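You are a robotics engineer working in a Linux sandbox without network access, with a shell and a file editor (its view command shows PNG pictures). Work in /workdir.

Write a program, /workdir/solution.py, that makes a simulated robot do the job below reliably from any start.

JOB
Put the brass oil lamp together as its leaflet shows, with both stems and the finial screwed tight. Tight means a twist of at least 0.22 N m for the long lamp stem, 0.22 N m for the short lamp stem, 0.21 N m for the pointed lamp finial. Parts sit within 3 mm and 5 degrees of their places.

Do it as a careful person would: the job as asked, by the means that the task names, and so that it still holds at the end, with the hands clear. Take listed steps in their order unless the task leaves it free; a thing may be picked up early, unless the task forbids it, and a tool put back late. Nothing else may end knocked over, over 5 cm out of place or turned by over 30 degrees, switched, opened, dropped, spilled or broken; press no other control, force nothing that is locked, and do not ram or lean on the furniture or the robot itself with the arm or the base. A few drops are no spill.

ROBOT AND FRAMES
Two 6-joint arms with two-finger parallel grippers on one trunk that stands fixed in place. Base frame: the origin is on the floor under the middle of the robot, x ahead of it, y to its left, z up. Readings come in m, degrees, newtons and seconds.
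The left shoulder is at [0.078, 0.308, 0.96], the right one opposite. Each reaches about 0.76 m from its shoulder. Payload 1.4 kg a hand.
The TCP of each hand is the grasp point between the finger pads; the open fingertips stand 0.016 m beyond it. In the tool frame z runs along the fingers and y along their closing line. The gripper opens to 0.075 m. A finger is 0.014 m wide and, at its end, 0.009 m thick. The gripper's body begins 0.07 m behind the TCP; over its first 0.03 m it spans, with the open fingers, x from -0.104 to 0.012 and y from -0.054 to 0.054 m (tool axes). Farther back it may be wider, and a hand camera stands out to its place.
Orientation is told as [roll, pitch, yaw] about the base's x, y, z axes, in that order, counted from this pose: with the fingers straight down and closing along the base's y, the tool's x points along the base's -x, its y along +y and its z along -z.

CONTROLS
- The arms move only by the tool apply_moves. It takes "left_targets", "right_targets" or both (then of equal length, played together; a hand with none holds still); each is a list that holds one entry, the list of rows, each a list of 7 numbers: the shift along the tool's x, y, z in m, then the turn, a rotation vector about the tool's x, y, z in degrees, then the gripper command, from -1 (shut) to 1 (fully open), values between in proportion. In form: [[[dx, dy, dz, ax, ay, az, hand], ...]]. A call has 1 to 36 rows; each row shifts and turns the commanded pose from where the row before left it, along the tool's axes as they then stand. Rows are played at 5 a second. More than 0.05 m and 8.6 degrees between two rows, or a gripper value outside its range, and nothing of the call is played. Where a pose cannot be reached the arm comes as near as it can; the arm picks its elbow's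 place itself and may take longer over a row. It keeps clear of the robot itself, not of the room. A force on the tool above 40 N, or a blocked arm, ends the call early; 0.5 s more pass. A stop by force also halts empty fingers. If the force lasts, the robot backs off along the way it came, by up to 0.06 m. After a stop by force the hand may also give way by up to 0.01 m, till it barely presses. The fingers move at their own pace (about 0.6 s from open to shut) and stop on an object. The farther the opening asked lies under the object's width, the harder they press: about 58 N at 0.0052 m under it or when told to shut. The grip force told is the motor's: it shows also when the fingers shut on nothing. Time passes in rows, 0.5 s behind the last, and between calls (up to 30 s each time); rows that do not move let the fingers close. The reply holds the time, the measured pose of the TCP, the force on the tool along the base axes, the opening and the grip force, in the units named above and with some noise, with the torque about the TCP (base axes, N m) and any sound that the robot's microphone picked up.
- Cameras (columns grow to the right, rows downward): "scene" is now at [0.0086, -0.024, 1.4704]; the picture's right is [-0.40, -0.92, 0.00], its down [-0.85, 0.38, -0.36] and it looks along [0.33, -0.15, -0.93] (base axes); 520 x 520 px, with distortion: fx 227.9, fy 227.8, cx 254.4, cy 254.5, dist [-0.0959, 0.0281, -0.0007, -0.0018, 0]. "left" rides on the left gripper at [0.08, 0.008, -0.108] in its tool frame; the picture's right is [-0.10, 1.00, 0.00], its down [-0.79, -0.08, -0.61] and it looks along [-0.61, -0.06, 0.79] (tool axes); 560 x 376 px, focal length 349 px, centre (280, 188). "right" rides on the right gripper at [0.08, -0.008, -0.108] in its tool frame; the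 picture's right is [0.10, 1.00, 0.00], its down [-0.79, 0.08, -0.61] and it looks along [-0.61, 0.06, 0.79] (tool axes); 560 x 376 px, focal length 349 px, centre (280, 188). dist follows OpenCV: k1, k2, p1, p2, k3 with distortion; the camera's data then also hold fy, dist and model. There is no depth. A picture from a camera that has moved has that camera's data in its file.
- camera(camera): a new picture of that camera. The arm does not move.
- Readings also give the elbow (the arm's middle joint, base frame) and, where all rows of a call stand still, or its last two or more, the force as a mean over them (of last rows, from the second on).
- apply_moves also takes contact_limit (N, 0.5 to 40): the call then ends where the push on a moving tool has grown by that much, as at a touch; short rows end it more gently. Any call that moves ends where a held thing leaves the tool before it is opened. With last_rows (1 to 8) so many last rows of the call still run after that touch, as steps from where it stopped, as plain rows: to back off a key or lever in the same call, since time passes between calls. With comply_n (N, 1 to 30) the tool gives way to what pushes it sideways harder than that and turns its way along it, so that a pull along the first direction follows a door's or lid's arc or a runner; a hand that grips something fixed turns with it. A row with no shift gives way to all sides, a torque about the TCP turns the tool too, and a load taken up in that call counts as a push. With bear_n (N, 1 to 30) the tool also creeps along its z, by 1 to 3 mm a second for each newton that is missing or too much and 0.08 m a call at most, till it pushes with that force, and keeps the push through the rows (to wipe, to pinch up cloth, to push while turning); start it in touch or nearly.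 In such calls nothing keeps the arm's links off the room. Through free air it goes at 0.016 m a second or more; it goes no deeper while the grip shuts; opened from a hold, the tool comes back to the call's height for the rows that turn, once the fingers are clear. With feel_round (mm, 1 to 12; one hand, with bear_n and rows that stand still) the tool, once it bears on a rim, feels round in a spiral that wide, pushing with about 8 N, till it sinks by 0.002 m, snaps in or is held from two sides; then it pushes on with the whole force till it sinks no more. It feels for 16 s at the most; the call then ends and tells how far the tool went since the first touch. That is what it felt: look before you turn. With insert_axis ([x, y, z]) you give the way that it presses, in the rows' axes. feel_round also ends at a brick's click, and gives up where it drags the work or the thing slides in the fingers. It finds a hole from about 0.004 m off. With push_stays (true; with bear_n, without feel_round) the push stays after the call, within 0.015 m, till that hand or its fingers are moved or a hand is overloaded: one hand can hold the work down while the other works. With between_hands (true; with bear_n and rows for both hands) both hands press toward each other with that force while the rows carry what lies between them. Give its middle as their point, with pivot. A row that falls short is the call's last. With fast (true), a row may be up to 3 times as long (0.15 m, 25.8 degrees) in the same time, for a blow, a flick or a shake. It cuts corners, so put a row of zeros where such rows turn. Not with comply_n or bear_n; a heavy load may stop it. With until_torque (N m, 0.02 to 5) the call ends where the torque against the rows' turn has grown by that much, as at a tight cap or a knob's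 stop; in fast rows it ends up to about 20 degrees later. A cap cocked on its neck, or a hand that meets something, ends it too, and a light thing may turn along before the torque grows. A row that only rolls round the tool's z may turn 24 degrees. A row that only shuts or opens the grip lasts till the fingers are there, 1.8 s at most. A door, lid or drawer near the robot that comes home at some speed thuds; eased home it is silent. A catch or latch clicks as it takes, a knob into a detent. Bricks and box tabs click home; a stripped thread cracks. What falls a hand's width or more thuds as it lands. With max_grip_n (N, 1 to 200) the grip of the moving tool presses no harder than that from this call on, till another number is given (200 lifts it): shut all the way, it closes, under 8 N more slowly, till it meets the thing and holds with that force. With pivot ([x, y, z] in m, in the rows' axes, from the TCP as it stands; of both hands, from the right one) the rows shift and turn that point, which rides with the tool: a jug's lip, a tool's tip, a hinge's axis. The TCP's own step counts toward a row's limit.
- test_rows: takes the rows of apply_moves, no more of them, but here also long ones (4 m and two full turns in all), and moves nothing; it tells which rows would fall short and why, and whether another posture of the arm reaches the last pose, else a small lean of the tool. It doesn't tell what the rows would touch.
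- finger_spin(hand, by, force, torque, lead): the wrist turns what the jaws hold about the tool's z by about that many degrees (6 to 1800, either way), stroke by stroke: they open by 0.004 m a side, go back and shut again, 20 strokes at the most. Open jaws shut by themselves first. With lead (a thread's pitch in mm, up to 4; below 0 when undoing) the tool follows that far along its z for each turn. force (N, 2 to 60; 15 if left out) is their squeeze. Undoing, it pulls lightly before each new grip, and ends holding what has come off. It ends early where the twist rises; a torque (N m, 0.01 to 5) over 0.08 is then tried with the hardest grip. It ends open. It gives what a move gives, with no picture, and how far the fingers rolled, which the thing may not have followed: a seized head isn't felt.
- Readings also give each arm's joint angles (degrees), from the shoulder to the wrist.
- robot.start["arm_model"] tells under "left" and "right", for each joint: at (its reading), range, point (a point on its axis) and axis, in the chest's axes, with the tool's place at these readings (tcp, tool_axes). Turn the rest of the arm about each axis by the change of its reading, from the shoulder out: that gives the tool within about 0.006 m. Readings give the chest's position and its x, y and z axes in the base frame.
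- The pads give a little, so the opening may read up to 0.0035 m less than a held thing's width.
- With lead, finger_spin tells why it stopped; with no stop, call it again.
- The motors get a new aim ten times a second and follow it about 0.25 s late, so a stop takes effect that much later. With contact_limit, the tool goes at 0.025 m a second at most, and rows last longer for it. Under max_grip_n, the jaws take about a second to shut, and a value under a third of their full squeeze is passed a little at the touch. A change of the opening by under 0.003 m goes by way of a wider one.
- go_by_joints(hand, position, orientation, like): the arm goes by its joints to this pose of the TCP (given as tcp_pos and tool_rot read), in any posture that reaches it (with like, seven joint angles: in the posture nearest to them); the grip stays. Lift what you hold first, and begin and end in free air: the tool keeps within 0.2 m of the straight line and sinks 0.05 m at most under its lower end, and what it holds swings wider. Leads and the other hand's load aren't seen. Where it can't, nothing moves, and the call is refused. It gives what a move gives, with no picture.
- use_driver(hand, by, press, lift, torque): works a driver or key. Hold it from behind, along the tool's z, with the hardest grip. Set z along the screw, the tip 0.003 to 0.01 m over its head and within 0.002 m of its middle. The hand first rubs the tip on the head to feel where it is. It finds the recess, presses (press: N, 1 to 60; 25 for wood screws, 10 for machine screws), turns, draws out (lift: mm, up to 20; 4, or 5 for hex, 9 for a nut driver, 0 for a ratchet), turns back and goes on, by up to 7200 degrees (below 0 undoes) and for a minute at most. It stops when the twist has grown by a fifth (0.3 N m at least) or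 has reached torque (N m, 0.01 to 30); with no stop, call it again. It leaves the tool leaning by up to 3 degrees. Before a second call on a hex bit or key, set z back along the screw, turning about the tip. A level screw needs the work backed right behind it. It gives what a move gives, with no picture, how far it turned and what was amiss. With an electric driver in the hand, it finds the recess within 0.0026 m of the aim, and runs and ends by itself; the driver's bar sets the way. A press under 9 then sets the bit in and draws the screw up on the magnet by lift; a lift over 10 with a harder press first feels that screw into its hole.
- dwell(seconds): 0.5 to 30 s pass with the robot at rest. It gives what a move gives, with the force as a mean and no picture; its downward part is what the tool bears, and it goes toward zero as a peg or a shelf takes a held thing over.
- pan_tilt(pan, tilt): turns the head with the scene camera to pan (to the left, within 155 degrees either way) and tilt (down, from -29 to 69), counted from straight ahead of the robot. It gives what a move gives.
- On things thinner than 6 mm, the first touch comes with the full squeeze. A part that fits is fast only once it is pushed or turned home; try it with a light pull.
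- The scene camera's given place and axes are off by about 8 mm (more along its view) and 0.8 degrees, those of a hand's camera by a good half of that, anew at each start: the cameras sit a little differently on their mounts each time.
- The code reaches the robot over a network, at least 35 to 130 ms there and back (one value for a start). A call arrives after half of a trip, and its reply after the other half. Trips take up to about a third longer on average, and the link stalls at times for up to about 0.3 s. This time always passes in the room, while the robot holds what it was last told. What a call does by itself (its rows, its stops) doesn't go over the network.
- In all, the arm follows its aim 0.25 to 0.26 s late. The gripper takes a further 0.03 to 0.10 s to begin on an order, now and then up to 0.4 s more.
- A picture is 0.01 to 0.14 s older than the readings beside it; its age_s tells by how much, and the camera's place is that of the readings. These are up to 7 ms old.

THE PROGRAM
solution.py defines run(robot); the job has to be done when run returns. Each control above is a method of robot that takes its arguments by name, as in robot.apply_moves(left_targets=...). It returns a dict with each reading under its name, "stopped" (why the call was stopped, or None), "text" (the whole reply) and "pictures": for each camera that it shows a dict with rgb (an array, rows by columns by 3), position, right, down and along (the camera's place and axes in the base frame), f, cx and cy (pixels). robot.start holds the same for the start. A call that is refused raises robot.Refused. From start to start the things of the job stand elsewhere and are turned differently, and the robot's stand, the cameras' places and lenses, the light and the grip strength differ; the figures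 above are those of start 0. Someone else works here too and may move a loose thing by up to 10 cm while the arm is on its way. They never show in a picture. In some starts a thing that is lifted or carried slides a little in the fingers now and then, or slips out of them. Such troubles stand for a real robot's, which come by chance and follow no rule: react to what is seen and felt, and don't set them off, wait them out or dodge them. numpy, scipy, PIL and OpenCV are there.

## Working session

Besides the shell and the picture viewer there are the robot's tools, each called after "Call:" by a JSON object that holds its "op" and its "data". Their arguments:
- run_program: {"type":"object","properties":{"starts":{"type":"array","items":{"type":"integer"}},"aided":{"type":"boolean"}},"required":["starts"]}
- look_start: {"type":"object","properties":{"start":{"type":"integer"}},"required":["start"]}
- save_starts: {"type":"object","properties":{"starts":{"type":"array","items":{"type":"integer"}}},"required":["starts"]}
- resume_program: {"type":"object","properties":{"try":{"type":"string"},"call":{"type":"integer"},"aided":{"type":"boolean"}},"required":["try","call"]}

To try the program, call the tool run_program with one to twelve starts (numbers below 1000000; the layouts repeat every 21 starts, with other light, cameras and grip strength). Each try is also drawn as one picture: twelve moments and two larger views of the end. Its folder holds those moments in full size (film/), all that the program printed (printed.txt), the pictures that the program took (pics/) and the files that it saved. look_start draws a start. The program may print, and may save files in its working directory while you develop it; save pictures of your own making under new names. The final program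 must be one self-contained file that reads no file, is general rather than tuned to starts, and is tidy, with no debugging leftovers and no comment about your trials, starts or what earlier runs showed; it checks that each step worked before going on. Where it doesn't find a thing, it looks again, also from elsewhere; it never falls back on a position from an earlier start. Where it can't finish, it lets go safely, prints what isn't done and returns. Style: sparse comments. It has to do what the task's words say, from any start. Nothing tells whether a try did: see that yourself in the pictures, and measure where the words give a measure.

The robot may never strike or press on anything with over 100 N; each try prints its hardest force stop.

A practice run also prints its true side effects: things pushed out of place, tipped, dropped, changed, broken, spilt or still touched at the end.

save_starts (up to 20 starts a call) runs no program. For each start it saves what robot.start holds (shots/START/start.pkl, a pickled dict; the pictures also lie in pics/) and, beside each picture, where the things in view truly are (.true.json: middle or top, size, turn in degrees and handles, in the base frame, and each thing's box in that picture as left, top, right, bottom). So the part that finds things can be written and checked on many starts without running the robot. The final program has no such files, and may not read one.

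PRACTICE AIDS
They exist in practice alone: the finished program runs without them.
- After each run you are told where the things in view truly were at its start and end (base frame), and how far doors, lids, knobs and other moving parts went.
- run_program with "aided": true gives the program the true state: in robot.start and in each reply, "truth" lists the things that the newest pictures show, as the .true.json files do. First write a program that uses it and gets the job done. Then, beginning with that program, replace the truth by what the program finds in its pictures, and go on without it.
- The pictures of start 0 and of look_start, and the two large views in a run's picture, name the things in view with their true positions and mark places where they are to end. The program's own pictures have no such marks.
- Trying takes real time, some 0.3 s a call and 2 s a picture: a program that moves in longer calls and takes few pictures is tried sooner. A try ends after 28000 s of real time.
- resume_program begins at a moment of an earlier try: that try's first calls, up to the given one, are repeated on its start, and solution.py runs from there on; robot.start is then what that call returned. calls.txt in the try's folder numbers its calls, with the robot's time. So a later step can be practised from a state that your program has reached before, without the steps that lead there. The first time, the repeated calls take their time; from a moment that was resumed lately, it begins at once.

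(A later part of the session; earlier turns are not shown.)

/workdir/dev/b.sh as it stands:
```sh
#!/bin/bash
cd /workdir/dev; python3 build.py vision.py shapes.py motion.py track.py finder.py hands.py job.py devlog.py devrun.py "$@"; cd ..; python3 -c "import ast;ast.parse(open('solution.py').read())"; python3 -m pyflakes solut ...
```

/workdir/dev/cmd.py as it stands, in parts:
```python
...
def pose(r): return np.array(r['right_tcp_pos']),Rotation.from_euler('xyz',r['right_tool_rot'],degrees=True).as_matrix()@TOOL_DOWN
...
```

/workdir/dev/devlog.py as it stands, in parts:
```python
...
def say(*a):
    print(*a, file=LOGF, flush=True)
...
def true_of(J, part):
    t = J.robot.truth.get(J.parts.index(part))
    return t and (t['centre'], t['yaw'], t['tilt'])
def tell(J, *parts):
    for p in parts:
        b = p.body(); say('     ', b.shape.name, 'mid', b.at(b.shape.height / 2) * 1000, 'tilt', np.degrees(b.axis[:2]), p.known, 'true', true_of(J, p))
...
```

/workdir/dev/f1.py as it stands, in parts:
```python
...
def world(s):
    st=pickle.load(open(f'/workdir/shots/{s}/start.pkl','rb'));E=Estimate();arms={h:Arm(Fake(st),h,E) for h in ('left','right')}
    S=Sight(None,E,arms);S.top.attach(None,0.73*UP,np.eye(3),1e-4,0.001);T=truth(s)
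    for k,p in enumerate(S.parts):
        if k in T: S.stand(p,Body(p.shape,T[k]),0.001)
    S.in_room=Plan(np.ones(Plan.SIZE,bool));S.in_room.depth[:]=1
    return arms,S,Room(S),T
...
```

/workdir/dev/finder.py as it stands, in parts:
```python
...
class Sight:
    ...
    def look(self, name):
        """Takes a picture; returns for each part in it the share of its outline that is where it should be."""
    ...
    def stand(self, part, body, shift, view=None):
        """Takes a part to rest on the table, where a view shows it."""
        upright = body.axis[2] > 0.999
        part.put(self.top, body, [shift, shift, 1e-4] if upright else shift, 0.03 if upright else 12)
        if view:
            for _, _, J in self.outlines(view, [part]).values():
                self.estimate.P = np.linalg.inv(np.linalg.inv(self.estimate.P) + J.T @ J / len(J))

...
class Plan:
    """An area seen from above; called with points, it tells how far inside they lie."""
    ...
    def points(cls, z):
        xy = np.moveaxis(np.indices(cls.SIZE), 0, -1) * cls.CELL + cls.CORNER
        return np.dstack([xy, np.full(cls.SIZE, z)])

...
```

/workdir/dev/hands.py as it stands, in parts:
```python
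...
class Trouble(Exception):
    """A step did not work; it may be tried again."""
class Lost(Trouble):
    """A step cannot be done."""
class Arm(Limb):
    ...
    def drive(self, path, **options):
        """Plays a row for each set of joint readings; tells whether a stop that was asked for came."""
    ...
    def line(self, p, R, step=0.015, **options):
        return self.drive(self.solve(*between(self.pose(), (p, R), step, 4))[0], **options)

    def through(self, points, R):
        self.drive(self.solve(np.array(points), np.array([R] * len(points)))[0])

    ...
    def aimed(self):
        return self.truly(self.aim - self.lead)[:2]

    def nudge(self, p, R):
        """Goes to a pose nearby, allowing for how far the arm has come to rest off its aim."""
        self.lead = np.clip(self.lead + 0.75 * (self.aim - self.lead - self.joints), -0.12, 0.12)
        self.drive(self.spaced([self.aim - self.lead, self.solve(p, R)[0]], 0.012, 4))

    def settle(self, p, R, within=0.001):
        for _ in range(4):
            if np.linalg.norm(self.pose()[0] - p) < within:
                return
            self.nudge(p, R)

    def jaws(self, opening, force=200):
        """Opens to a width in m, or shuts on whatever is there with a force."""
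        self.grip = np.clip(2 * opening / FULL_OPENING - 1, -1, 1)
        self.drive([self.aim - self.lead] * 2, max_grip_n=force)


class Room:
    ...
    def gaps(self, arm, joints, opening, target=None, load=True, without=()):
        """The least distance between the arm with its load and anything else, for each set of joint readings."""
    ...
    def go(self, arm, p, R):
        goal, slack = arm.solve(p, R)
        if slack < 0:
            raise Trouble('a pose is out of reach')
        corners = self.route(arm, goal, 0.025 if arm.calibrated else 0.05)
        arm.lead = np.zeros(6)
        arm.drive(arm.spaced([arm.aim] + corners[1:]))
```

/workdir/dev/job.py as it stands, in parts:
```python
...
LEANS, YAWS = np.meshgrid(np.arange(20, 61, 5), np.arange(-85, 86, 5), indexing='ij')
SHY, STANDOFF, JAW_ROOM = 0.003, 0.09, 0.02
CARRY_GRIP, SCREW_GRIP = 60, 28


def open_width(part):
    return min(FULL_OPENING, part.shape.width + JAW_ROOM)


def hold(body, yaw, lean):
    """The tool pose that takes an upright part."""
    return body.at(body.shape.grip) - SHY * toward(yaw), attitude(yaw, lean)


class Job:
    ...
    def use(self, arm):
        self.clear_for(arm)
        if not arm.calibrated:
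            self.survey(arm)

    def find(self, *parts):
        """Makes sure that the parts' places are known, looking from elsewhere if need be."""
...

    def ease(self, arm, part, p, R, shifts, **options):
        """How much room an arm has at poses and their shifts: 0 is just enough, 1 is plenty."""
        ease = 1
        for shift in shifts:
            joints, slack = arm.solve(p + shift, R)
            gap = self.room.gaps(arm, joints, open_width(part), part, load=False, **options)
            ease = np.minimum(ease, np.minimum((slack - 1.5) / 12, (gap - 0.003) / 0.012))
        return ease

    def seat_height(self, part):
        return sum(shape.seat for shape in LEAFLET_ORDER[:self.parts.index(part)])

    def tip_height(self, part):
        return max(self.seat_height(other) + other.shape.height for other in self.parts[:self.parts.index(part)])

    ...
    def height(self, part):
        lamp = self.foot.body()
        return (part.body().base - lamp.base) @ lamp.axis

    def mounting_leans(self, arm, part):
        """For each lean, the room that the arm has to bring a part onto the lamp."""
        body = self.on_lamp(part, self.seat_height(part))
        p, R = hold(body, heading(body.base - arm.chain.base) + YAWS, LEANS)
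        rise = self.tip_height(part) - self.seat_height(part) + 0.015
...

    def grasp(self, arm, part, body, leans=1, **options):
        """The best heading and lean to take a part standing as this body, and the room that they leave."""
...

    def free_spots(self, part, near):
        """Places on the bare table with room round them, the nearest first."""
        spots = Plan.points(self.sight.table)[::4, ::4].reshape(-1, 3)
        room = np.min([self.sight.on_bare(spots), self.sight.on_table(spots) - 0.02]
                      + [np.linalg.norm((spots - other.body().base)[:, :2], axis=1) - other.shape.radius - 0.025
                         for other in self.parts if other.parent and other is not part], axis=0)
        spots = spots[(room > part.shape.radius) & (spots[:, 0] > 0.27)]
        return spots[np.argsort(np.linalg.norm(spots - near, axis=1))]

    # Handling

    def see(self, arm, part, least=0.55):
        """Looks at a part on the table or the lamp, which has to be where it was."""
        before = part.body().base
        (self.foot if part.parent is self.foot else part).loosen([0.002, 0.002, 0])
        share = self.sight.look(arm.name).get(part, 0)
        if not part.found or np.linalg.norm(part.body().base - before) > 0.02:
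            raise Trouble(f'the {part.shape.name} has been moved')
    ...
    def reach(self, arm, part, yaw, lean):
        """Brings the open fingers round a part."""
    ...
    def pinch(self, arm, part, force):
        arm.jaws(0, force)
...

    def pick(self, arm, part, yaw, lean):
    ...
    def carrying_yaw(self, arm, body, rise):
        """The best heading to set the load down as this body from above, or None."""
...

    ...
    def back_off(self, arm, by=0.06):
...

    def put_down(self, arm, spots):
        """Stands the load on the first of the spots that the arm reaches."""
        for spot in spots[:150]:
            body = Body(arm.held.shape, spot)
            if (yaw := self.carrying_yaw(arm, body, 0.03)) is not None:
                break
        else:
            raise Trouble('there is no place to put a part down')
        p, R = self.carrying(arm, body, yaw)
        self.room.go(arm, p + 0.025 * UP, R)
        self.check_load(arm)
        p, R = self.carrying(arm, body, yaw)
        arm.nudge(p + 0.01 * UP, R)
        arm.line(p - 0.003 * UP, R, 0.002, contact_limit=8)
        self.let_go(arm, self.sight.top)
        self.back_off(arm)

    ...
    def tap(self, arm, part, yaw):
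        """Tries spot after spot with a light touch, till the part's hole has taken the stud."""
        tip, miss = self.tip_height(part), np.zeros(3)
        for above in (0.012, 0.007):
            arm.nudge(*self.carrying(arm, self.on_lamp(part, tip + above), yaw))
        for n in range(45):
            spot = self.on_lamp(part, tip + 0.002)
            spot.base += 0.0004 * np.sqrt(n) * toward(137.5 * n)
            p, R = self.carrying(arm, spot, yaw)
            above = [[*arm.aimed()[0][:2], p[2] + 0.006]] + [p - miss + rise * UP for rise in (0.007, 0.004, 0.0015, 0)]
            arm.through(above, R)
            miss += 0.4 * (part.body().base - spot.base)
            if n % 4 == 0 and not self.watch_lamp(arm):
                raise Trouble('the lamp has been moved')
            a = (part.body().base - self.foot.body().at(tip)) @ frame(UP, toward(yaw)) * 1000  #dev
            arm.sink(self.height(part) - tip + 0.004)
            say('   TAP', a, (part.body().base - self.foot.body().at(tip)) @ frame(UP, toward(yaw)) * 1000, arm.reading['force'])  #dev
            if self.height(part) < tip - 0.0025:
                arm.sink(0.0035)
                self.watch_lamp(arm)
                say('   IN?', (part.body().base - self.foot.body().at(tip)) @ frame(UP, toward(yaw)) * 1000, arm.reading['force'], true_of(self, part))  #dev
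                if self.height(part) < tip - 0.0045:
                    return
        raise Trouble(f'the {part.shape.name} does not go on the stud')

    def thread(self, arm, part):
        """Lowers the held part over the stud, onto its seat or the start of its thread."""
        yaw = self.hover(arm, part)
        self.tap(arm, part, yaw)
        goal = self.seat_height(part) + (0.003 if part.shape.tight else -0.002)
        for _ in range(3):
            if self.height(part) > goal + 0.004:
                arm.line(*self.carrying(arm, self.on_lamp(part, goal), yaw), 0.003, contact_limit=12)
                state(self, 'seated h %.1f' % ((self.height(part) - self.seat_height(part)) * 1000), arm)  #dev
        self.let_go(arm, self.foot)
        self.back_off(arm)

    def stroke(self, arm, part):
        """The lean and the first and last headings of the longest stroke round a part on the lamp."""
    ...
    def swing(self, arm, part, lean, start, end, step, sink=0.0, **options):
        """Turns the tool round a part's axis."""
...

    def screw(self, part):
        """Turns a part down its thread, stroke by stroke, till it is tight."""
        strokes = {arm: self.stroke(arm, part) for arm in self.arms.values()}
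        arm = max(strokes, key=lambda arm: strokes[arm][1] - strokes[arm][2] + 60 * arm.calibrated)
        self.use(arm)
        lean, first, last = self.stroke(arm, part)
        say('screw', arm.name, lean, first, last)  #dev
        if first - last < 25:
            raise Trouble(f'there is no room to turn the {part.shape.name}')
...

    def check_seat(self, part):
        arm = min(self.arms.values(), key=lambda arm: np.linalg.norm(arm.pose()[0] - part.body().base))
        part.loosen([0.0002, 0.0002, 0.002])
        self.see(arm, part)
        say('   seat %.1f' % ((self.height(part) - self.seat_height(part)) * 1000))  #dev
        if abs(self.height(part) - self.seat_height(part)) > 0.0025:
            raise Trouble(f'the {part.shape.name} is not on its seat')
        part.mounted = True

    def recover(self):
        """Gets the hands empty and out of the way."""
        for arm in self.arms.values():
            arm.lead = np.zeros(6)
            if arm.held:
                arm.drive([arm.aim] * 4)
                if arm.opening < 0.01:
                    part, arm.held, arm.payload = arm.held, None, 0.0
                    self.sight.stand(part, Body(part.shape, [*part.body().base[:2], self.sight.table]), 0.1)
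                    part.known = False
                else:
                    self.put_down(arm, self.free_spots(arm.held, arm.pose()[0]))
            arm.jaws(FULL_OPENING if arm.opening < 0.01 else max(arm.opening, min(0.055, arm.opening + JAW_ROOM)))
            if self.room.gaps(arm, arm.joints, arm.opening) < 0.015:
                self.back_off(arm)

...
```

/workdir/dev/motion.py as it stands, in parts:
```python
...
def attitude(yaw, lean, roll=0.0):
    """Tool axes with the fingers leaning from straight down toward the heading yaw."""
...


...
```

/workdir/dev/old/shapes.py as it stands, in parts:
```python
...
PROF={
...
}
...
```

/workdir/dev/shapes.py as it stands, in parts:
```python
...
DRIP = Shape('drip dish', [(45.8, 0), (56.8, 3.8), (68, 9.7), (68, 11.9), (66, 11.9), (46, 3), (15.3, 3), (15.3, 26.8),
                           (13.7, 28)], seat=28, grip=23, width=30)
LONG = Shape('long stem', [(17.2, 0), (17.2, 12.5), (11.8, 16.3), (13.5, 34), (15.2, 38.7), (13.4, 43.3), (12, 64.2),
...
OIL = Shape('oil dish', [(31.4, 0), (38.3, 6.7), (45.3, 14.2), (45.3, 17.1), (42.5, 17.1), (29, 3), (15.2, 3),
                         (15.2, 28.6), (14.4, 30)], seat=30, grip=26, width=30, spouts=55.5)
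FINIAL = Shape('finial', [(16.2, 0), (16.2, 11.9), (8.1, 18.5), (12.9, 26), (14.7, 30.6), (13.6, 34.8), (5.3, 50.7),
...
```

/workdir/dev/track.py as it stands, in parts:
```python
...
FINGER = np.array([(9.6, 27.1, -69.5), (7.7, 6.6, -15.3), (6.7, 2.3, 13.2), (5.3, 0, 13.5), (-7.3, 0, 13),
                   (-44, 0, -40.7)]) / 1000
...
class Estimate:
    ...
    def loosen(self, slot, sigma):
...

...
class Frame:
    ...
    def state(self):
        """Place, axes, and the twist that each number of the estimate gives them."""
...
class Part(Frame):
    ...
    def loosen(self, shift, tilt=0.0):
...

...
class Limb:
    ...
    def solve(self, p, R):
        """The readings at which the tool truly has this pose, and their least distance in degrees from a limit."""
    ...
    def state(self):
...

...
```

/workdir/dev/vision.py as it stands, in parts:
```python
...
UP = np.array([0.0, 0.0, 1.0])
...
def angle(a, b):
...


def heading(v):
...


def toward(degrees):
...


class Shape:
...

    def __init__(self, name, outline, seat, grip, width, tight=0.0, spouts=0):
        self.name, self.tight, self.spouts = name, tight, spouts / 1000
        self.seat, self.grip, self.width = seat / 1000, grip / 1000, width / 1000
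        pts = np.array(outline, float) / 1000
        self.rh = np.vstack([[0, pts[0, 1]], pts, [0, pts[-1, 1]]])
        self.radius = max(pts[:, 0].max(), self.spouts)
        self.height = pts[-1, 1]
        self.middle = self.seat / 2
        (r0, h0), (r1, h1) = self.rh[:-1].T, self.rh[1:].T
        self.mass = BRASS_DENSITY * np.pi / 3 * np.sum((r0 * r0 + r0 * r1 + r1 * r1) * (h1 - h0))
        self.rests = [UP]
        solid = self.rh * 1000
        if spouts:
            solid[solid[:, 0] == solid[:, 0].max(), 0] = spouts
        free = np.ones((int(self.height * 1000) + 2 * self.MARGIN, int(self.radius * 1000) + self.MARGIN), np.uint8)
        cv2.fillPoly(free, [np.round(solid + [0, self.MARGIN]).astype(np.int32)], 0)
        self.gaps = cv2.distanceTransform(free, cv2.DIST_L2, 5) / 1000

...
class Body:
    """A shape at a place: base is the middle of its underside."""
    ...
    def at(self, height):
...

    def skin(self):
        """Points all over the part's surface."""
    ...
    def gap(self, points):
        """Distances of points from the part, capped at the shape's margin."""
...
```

```bash
cd /workdir/dev; python3 - <<'EOF'
s=open('job.py').read()
a=s.index('    def screw(self'); b=s.index('    def check_seat(self')
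s=s[:a]+'''    def tighten(self, arm, part, lean, yaw):
        """Turns a part in small steps, weighing the twist beyond the arm's own friction; tells whether it is tight."""
        def twist(by):
            arm.drive(arm.solve(*hold(part.body(), np.full(3, yaw - by), lean))[0])
            return arm.reading['moment'][2]

        friction = np.mean([twist(by) for by in (2, 4, 6)][1:])
        self.pinch(arm, part, CARRY_GRIP)
        twists = [0]
        while len(twists) < 18 and np.mean(twists[-2:]) < part.shape.tight + 0.17:
            twists.append(twist(6 + 2 * len(twists)) - friction)
        say('   TWIST %.2f' % friction, np.round(twists, 2).tolist(), true_of(self, part), true_of(self, self.foot))  #dev
        arm.jaws(open_width(part))
        return np.mean(twists[-2:]) > part.shape.tight + 0.1

    def screw(self, part):
        """Turns a part down its thread, stroke by stroke, till it is tight."""
        strokes = {arm: self.stroke(arm, part) for arm in self.arms.values()}
        arm = max(strokes, key=lambda arm: strokes[arm][1] - strokes[arm][2] + 60 * arm.calibrated)
        self.use(arm)
        lean, first, last = self.stroke(arm, part)
        say('screw', arm.name, lean, first, last)  #dev
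        if first - last < 40:
            raise Trouble(f'there is no room to turn the {part.shape.name}')
        self.reach(arm, part, first, lean)
        turned = 0
        while turned < 3600:
            self.pinch(arm, part, SCREW_GRIP)
            snug = self.swing(arm, part, lean, first, last, 6, 0.001, until_torque=part.shape.tight)
            snug |= arm.reading['moment'][2] > 0.25
            turned += first - last
            state(self, 'turned %d' % turned, arm)  #dev
            arm.jaws(open_width(part))
            if snug:
                middle = (first + last) / 2 + 20
                self.take_up(arm, part, lean, middle)
                if self.tighten(arm, part, lean, middle):
                    return self.back_off(arm)
            self.take_up(arm, part, lean, first)
        raise Trouble(f'the {part.shape.name} does not come tight')

    def take_up(self, arm, part, lean, yaw):
        """Brings the open fingers round a part on the lamp to a new heading."""
        arm.lead = np.zeros(6)
        self.swing(arm, part, lean, yaw + (heading(arm.aimed()[1][:, 2]) - yaw + 180) % 360 - 180, yaw, 7)
        part.loosen([0.0002, 0.0002, 0.001], 0.2)
        self.see(arm, part, 0.4)
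        say('   h %.1f' % ((self.height(part) - self.seat_height(part)) * 1000), true_of(self, part), true_of(self, self.foot))  #dev
        arm.settle(*hold(part.body(), yaw, lean), 0.0015)

    # Getting at things

    def ready_first(self):
        return sorted(self.arms.values(), key=lambda arm: not arm.calibrated)

    def access(self, part, body, **options):
        """The most room that an arm has to take a part standing as this body and mount it."""
        return max(self.grasp(arm, part, body, self.mounting_leans(arm, part), **options)[2]
                   for arm in self.arms.values())

    def take(self, part, to_mount):
        """Picks a part up, if an arm can; returns that arm."""
        for arm in self.ready_first():
            for _ in range(2):
                yaw, lean, ease = self.grasp(arm, part, part.body(), self.mounting_leans(arm, part) if to_mount else 1)
                if ease <= 0:
                    break
                self.use(arm)
            else:
                self.pick(arm, part, yaw, lean)
                return arm

    def towing(self, arm, part):
        """A tool pose with a fingertip inside a dish's rim, and the shift that draws the dish within reach."""
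        body, (radius, height) = part.body(), part.shape.ledge
        inward = heading(arm.chain.base - body.base)
        R = attitude(inward + 180 + YAWS, LEANS)
        others = [other.body() for other in self.parts if other.parent and other is not part]
        for length in (0.03, 0.045, 0.06, 0.08, 0.1, 0.13):
            for way in toward(inward + np.array([0, 20, -20, 40, -40, 60, -60])):
                p, end = body.at(height) + radius * way - R @ FINGERTIP, Body(part.shape, body.base + length * way)
                shifts = 0, length * way, 0.03 * UP, length * way + 0.03 * UP
                ease = self.ease(arm, part, p, R, [shift + 0.004 * UP for shift in shifts], 0, without=[part])
                swept = np.vstack([end.skin() - s * length * way for s in (0, 0.3, 0.6)])
                if (ease.max() > 0 and min(other.gap(swept).min() for other in others) > 0.006
                        and self.sight.on_table(end.base) > part.shape.radius
                        and self.access(part, end, without=[part]) > 0.4):
                    best = np.unravel_index(np.argmax(ease + 5 * (ease > 0) - np.abs(YAWS) / 150), ease.shape)
                    return p[best], R[best], length * way

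    def tow(self, arm, part):
        """Draws a dish nearer, if the arm can."""
        if not self.towing(arm, part):
            return False
        self.use(arm)
        p, R, shift = self.towing(arm, part)
        say('tow', p * 1000, shift * 1000, heading(R[:, 2]), angle(R[:, 2], -UP))  #dev
        before = part.body().base
        arm.jaws(0, 10)
        self.room.go(arm, p + 0.034 * UP, R)
        self.see(arm, part, 0.4)
        arm.nudge(p + part.body().base - before + 0.015 * UP, R)
        self.see(arm, part, 0.4)
        p = p + part.body().base - before
        arm.settle(p + 0.005 * UP, R, 0.0015)
        arm.line(p - 0.003 * UP, R, 0.002)
        state(self, 'pressed', arm)  #dev
        arm.through(p - 0.003 * UP + np.linspace(0, 1, 20)[1:, None] * shift, R)
        state(self, 'towed', arm)  #dev
        arm.line(p + shift + 0.034 * UP, R)
        self.sight.stand(part, Body(part.shape, before + shift), 0.015)
        self.sight.look(arm.name)
        tell(self, part)  #dev
        return True

    def make_way(self, part):
        """Moves a part that cannot be taken as it stands, or what is in its way."""
        loose = [other for other in self.parts[1:] if other.parent is self.sight.top and other is not part]
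        blocking = [other for other in loose if self.access(part, part.body(), without=[other]) > 0.2]
        for other in [part] + blocking:
            self.find(other)
            if arm := self.take(other, False):
                return self.put_down(arm, part.body() if other is not part else None)
        if not (part.shape.ledge and any(self.tow(arm, part) for arm in self.ready_first())):
            raise Lost(f'the {part.shape.name} is out of reach')

    def fetch(self, part):
        """Picks a part up with an arm that can mount it; returns that arm."""
        for _ in range(5):
            if arm := self.take(part, True):
                return arm
            self.make_way(part)
            self.find(part)
        raise Trouble(f'cannot get at the {part.shape.name}')

'''+s[b:]
s=s.replace('''                if self.height(part) < tip - 0.0045:''','''                if self.height(part) < tip - 0.0033:''')
s=s.replace('''        goal = self.seat_height(part) + (0.003 if part.shape.tight else -0.002)
        for _ in range(3):
            if self.height(part) > goal + 0.004:
''','''        goal = self.tip_height(part) - 0.009 if part.shape.tight else self.seat_height(part) - 0.002
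        for _ in range(1 if part.shape.tight else 3):
            if self.height(part) > goal + 0.004:
''')
s=s.replace('''    def ease(self, arm, part, p, R, shifts, **options):''','''    def ease(self, arm, part, p, R, shifts, opening=None, **options):''')
s=s.replace('''arm, joints, open_width(part), part, load=False''','''arm, joints, open_width(part) if opening is None else opening, part, load=False''')
a=s.index('    def free_spots(self'); b=s.index('    # Handling')
s=s[:a]+'''    def free_spots(self, part, near, avoid):
        """Places on the bare table with room round them, the nearest first."""
        spots = Plan.points(self.sight.table)[::5, ::5].reshape(-1, 3)
        room = np.min([self.sight.on_bare(spots), self.sight.on_table(spots) - 0.02]
                      + [np.linalg.norm((spots - other.body().base)[:, :2], axis=1) - other.shape.radius - 0.025
                         - 0.13 * (other is avoid) for other in self.parts if other.parent and other is not part], axis=0)
        spots = spots[(room > part.shape.radius) & (spots[:, 0] > 0.27)]
        return spots[np.argsort(np.linalg.norm(spots - near, axis=1))]

'''+s[b:]
s=s.replace('''    def put_down(self, arm, spots):
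        """Stands the load on the first of the spots that the arm reaches."""
        for spot in spots[:150]:
            body = Body(arm.held.shape, spot)
            if (yaw := self.carrying_yaw(arm, body, 0.03)) is not None:
                break
''','''    def put_down(self, arm, avoid=None):
        """Stands the load on a free spot from which it can be mounted later, well away from a part to avoid."""
        part = arm.held
        for spot in self.free_spots(part, arm.pose()[0], avoid)[:200]:
            body = Body(part.shape, spot)
            if (yaw := self.carrying_yaw(arm, body, 0.03)) is not None and self.access(part, body) > 0.4:
                break
''')
s=s.replace("self.put_down(arm, part.body() if other is not part else None)","self.put_down(arm, None if other is part else part)")
s=s.replace("self.put_down(arm, self.free_spots(arm.held, arm.pose()[0]))","self.put_down(arm)")
s=s.replace("CARRY_GRIP, SCREW_GRIP = 60, 28\n","CARRY_GRIP, SCREW_GRIP = 60, 28\nFINGERTIP = FINGER[2] * [1, 0, 1]\n")
open('job.py','w').write(s)
s=open('vision.py').read()
s=s.replace("tight=0.0, spouts=0):","tight=0.0, spouts=0, ledge=()):")
s=s.replace("        pts = np.array(outline, float) / 1000\n","        self.ledge = [size / 1000 for size in ledge]\n        pts = np.array(outline, float) / 1000\n")
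open('vision.py','w').write(s)
s=open('shapes.py').read()
s=s.replace("seat=28, grip=23, width=30)","seat=28, grip=23, width=30, ledge=(55, 7))").replace("width=30, spouts=55.5)","width=30, spouts=55.5, ledge=(33, 7))")
open('shapes.py','w').write(s)
EOF
cat > f2.py <<'EOF'
from f1 import *
import job,time
from job import *
def make(s):
    arms,S,room,T=world(s);J=Job.__new__(Job);J.arms,J.sight,J.room,J.parts,J.foot=arms,S,room,S.parts,S.parts[0]
    S.on_table=S.on_bare=S.in_room
    return J
if __name__=='__main__':
  for s in range(21):
    J=make(s);p=J.parts[1];arm=J.arms['right'];t=time.time()
    if not p.parent: print(s,'?');continue
    y,l,e=J.grasp(arm,p,p.body(),J.mounting_leans(arm,p))
    w=J.towing(arm,p) if e<0.3 else None
    print(s,'r %.3f lean %d ease %.2f'%(np.linalg.norm((p.body().base-arm.chain.base)[:2]),l,e), w and (w[2]*1000,heading(w[1][:,2])-heading(p.body().base-arm.chain.base),angle(w[1][:,2],-UP)),'%.1fs'%(time.time()-t))
EOF
python3 f2.py
```

```text
0 r 0.634 lean 40 ease 0.51 None 0.2s
1 r 0.679 lean 50 ease 0.59 None 0.2s
2 r 0.644 lean 40 ease 0.51 None 0.2s
3 r 0.683 lean 50 ease 0.57 None 0.2s
4 r 0.690 lean 50 ease 0.18 (array([-29.77,  -3.73,  -0.  ]), np.float64(-1.4210854715202004e-14), np.float64(40.00000000000001)) 0.7s
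5 r 0.607 lean 30 ease 0.46 None 0.2s
6 r 0.626 lean 35 ease 0.48 None 0.2s
7 r 0.651 lean 40 ease 0.51 None 0.2s
8 r 0.671 lean 50 ease 0.59 None 0.1s
9 r 0.651 lean 40 ease 0.50 None 0.1s
10 r 0.618 lean 35 ease 0.48 None 0.2s
11 r 0.715 lean 55 ease -1.04 (array([-30.  ,  -0.06,  -0.  ]), np.float64(-3.552713678800501e-14), np.float64(50.0)) 0.9s
12 r 0.653 lean 45 ease 0.55 None 0.2s
13 r 0.683 lean 50 ease 0.59 None 0.2s
14 r 0.724 lean 55 ease -1.28 (array([-43.84, -10.14,  -0.  ]), np.float64(9.999999999999982), np.float64(45.0)) 3.0s
15 r 0.737 lean 60 ease -1.32 None 4.8s
16 r 0.671 lean 50 ease 0.59 None 0.2s
17 r 0.663 lean 45 ease 0.55 None 0.1s
18 r 0.615 lean 35 ease 0.48 None 0.1s
19 r 0.619 lean 35 ease 0.48 None 0.1s
20 r 0.533 lean 25 ease 0.44 None 0.1s
```

```bash
cd /workdir/dev; cat > f3.py <<'EOF'
from f2 import *
for s in (15,14):
  J=make(s);part=J.parts[1];arm=J.arms['right']
  for p in J.parts: print(p.shape.name,p.body().base*1000)
  body,(radius,height)=part.body(),part.shape.ledge;inward=heading(arm.chain.base-body.base);R=attitude(inward+180+YAWS,LEANS)
  others=[o.body() for o in J.parts if o is not part]
  for by in (0,20,-20,40,-40):
    way=toward(inward+by);p=body.at(height)+radius*way-R@FINGERTIP
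    j,sl=arm.solve(p+0.004*UP,R);g=J.room.gaps(arm,j,0,part,load=False,without=[part])
    print(by,'start: n ok',((sl>1.5)&(g>0.003)).sum(),'reach',(sl>1.5).sum(),[ (l,round(J.ease(arm,part,p,R,[sh+0.004*UP for sh in (0,l*way,0.03*UP)],0,without=[part]).max(),2),round(min(o.gap(Body(part.shape,body.base+l*way).skin()).min() for o in others),3),round(J.access(part,Body(part.shape,body.base+l*way),without=[part]),2)) for l in (0.045,0.06,0.08)])
EOF
python3 f3.py | sed 's/np.float[0-9]*//g'
```

```text
lamp foot [ 554. -174.  730.]
drip dish [ 779. -136.  730.]
long stem [438.  87. 730.]
bead [372. -32. 730.]
short stem [708. -33. 730.]
oil dish [ 713. -290.  730.]
finial [466. -53. 730.]
0 start: n ok 1 reach 37 [(0.045, (0.03), (0.022), (-0.24)), (0.06, (0.22), (0.017), (0.37)), (0.08, (-0.25), (0.013), (0.55))]
20 start: n ok 2 reach 35 [(0.045, (0.3), (0.009), (-0.24)), (0.06, (0.3), (0.001), (0.55)), (0.08, (0.3), (0.0), (0.55))]
-20 start: n ok 0 reach 35 [(0.045, (-0.15), (0.016), (-0.24)), (0.06, (-0.15), (0.012), (-0.13)), (0.08, (-0.15), (0.009), (0.32))]
40 start: n ok 0 reach 23 [(0.045, (-0.15), (0.002), (-0.24)), (0.06, (-0.28), (0.0), (-0.3)), (0.08, (-0.54), (0.0), (0.33))]
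-40 start: n ok 0 reach 23 [(0.045, (-0.32), (0.004), (-1.04)), (0.06, (-0.32), (0.0), (-0.24)), (0.08, (-0.32), (0.0), (0.11))]
lamp foot [ 529. -156.  730.]
drip dish [ 765. -137.  730.]
long stem [347.   7. 730.]
bead [566.  47. 730.]
short stem [453.  -6. 730.]
oil dish [ 643. -274.  730.]
finial [426.  94. 730.]
0 start: n ok 6 reach 56 [(0.045, (0.56), (0.026), (0.41)), (0.06, (0.56), (0.015), (0.55)), (0.08, (0.66), (0.004), (0.51))]
20 start: n ok 8 reach 52 [(0.045, (0.51), (0.017), (0.41)), (0.06, (0.51), (0.004), (0.55)), (0.08, (-0.12), (0.0), (0.51))]
-20 start: n ok 5 reach 52 [(0.045, (-0.07), (0.038), (0.25)), (0.06, (-0.23), (0.033), (0.45)), (0.08, (-0.2), (0.027), (0.51))]
40 start: n ok 2 reach 39 [(0.045, (0.58), (0.015), (0.28)), (0.06, (0.05), (0.002), (0.25)), (0.08, (-0.54), (0.0), (0.55))]
-40 start: n ok 3 reach 39 [(0.045, (-0.13), (0.053), (-0.07)), (0.06, (-0.13), (0.054), (0.43)), (0.08, (-0.13), (0.041), (0.45))]
```

```bash
cd /workdir/dev; sed -i 's/self.access(part, end, without=\[part\]) > 0.4/self.access(part, end, without=[part]) > 0.25/; s/self.access(part, body) > 0.4/self.access(part, body) > 0.3/' job.py; ./b.sh
```

```text
(no output)
```

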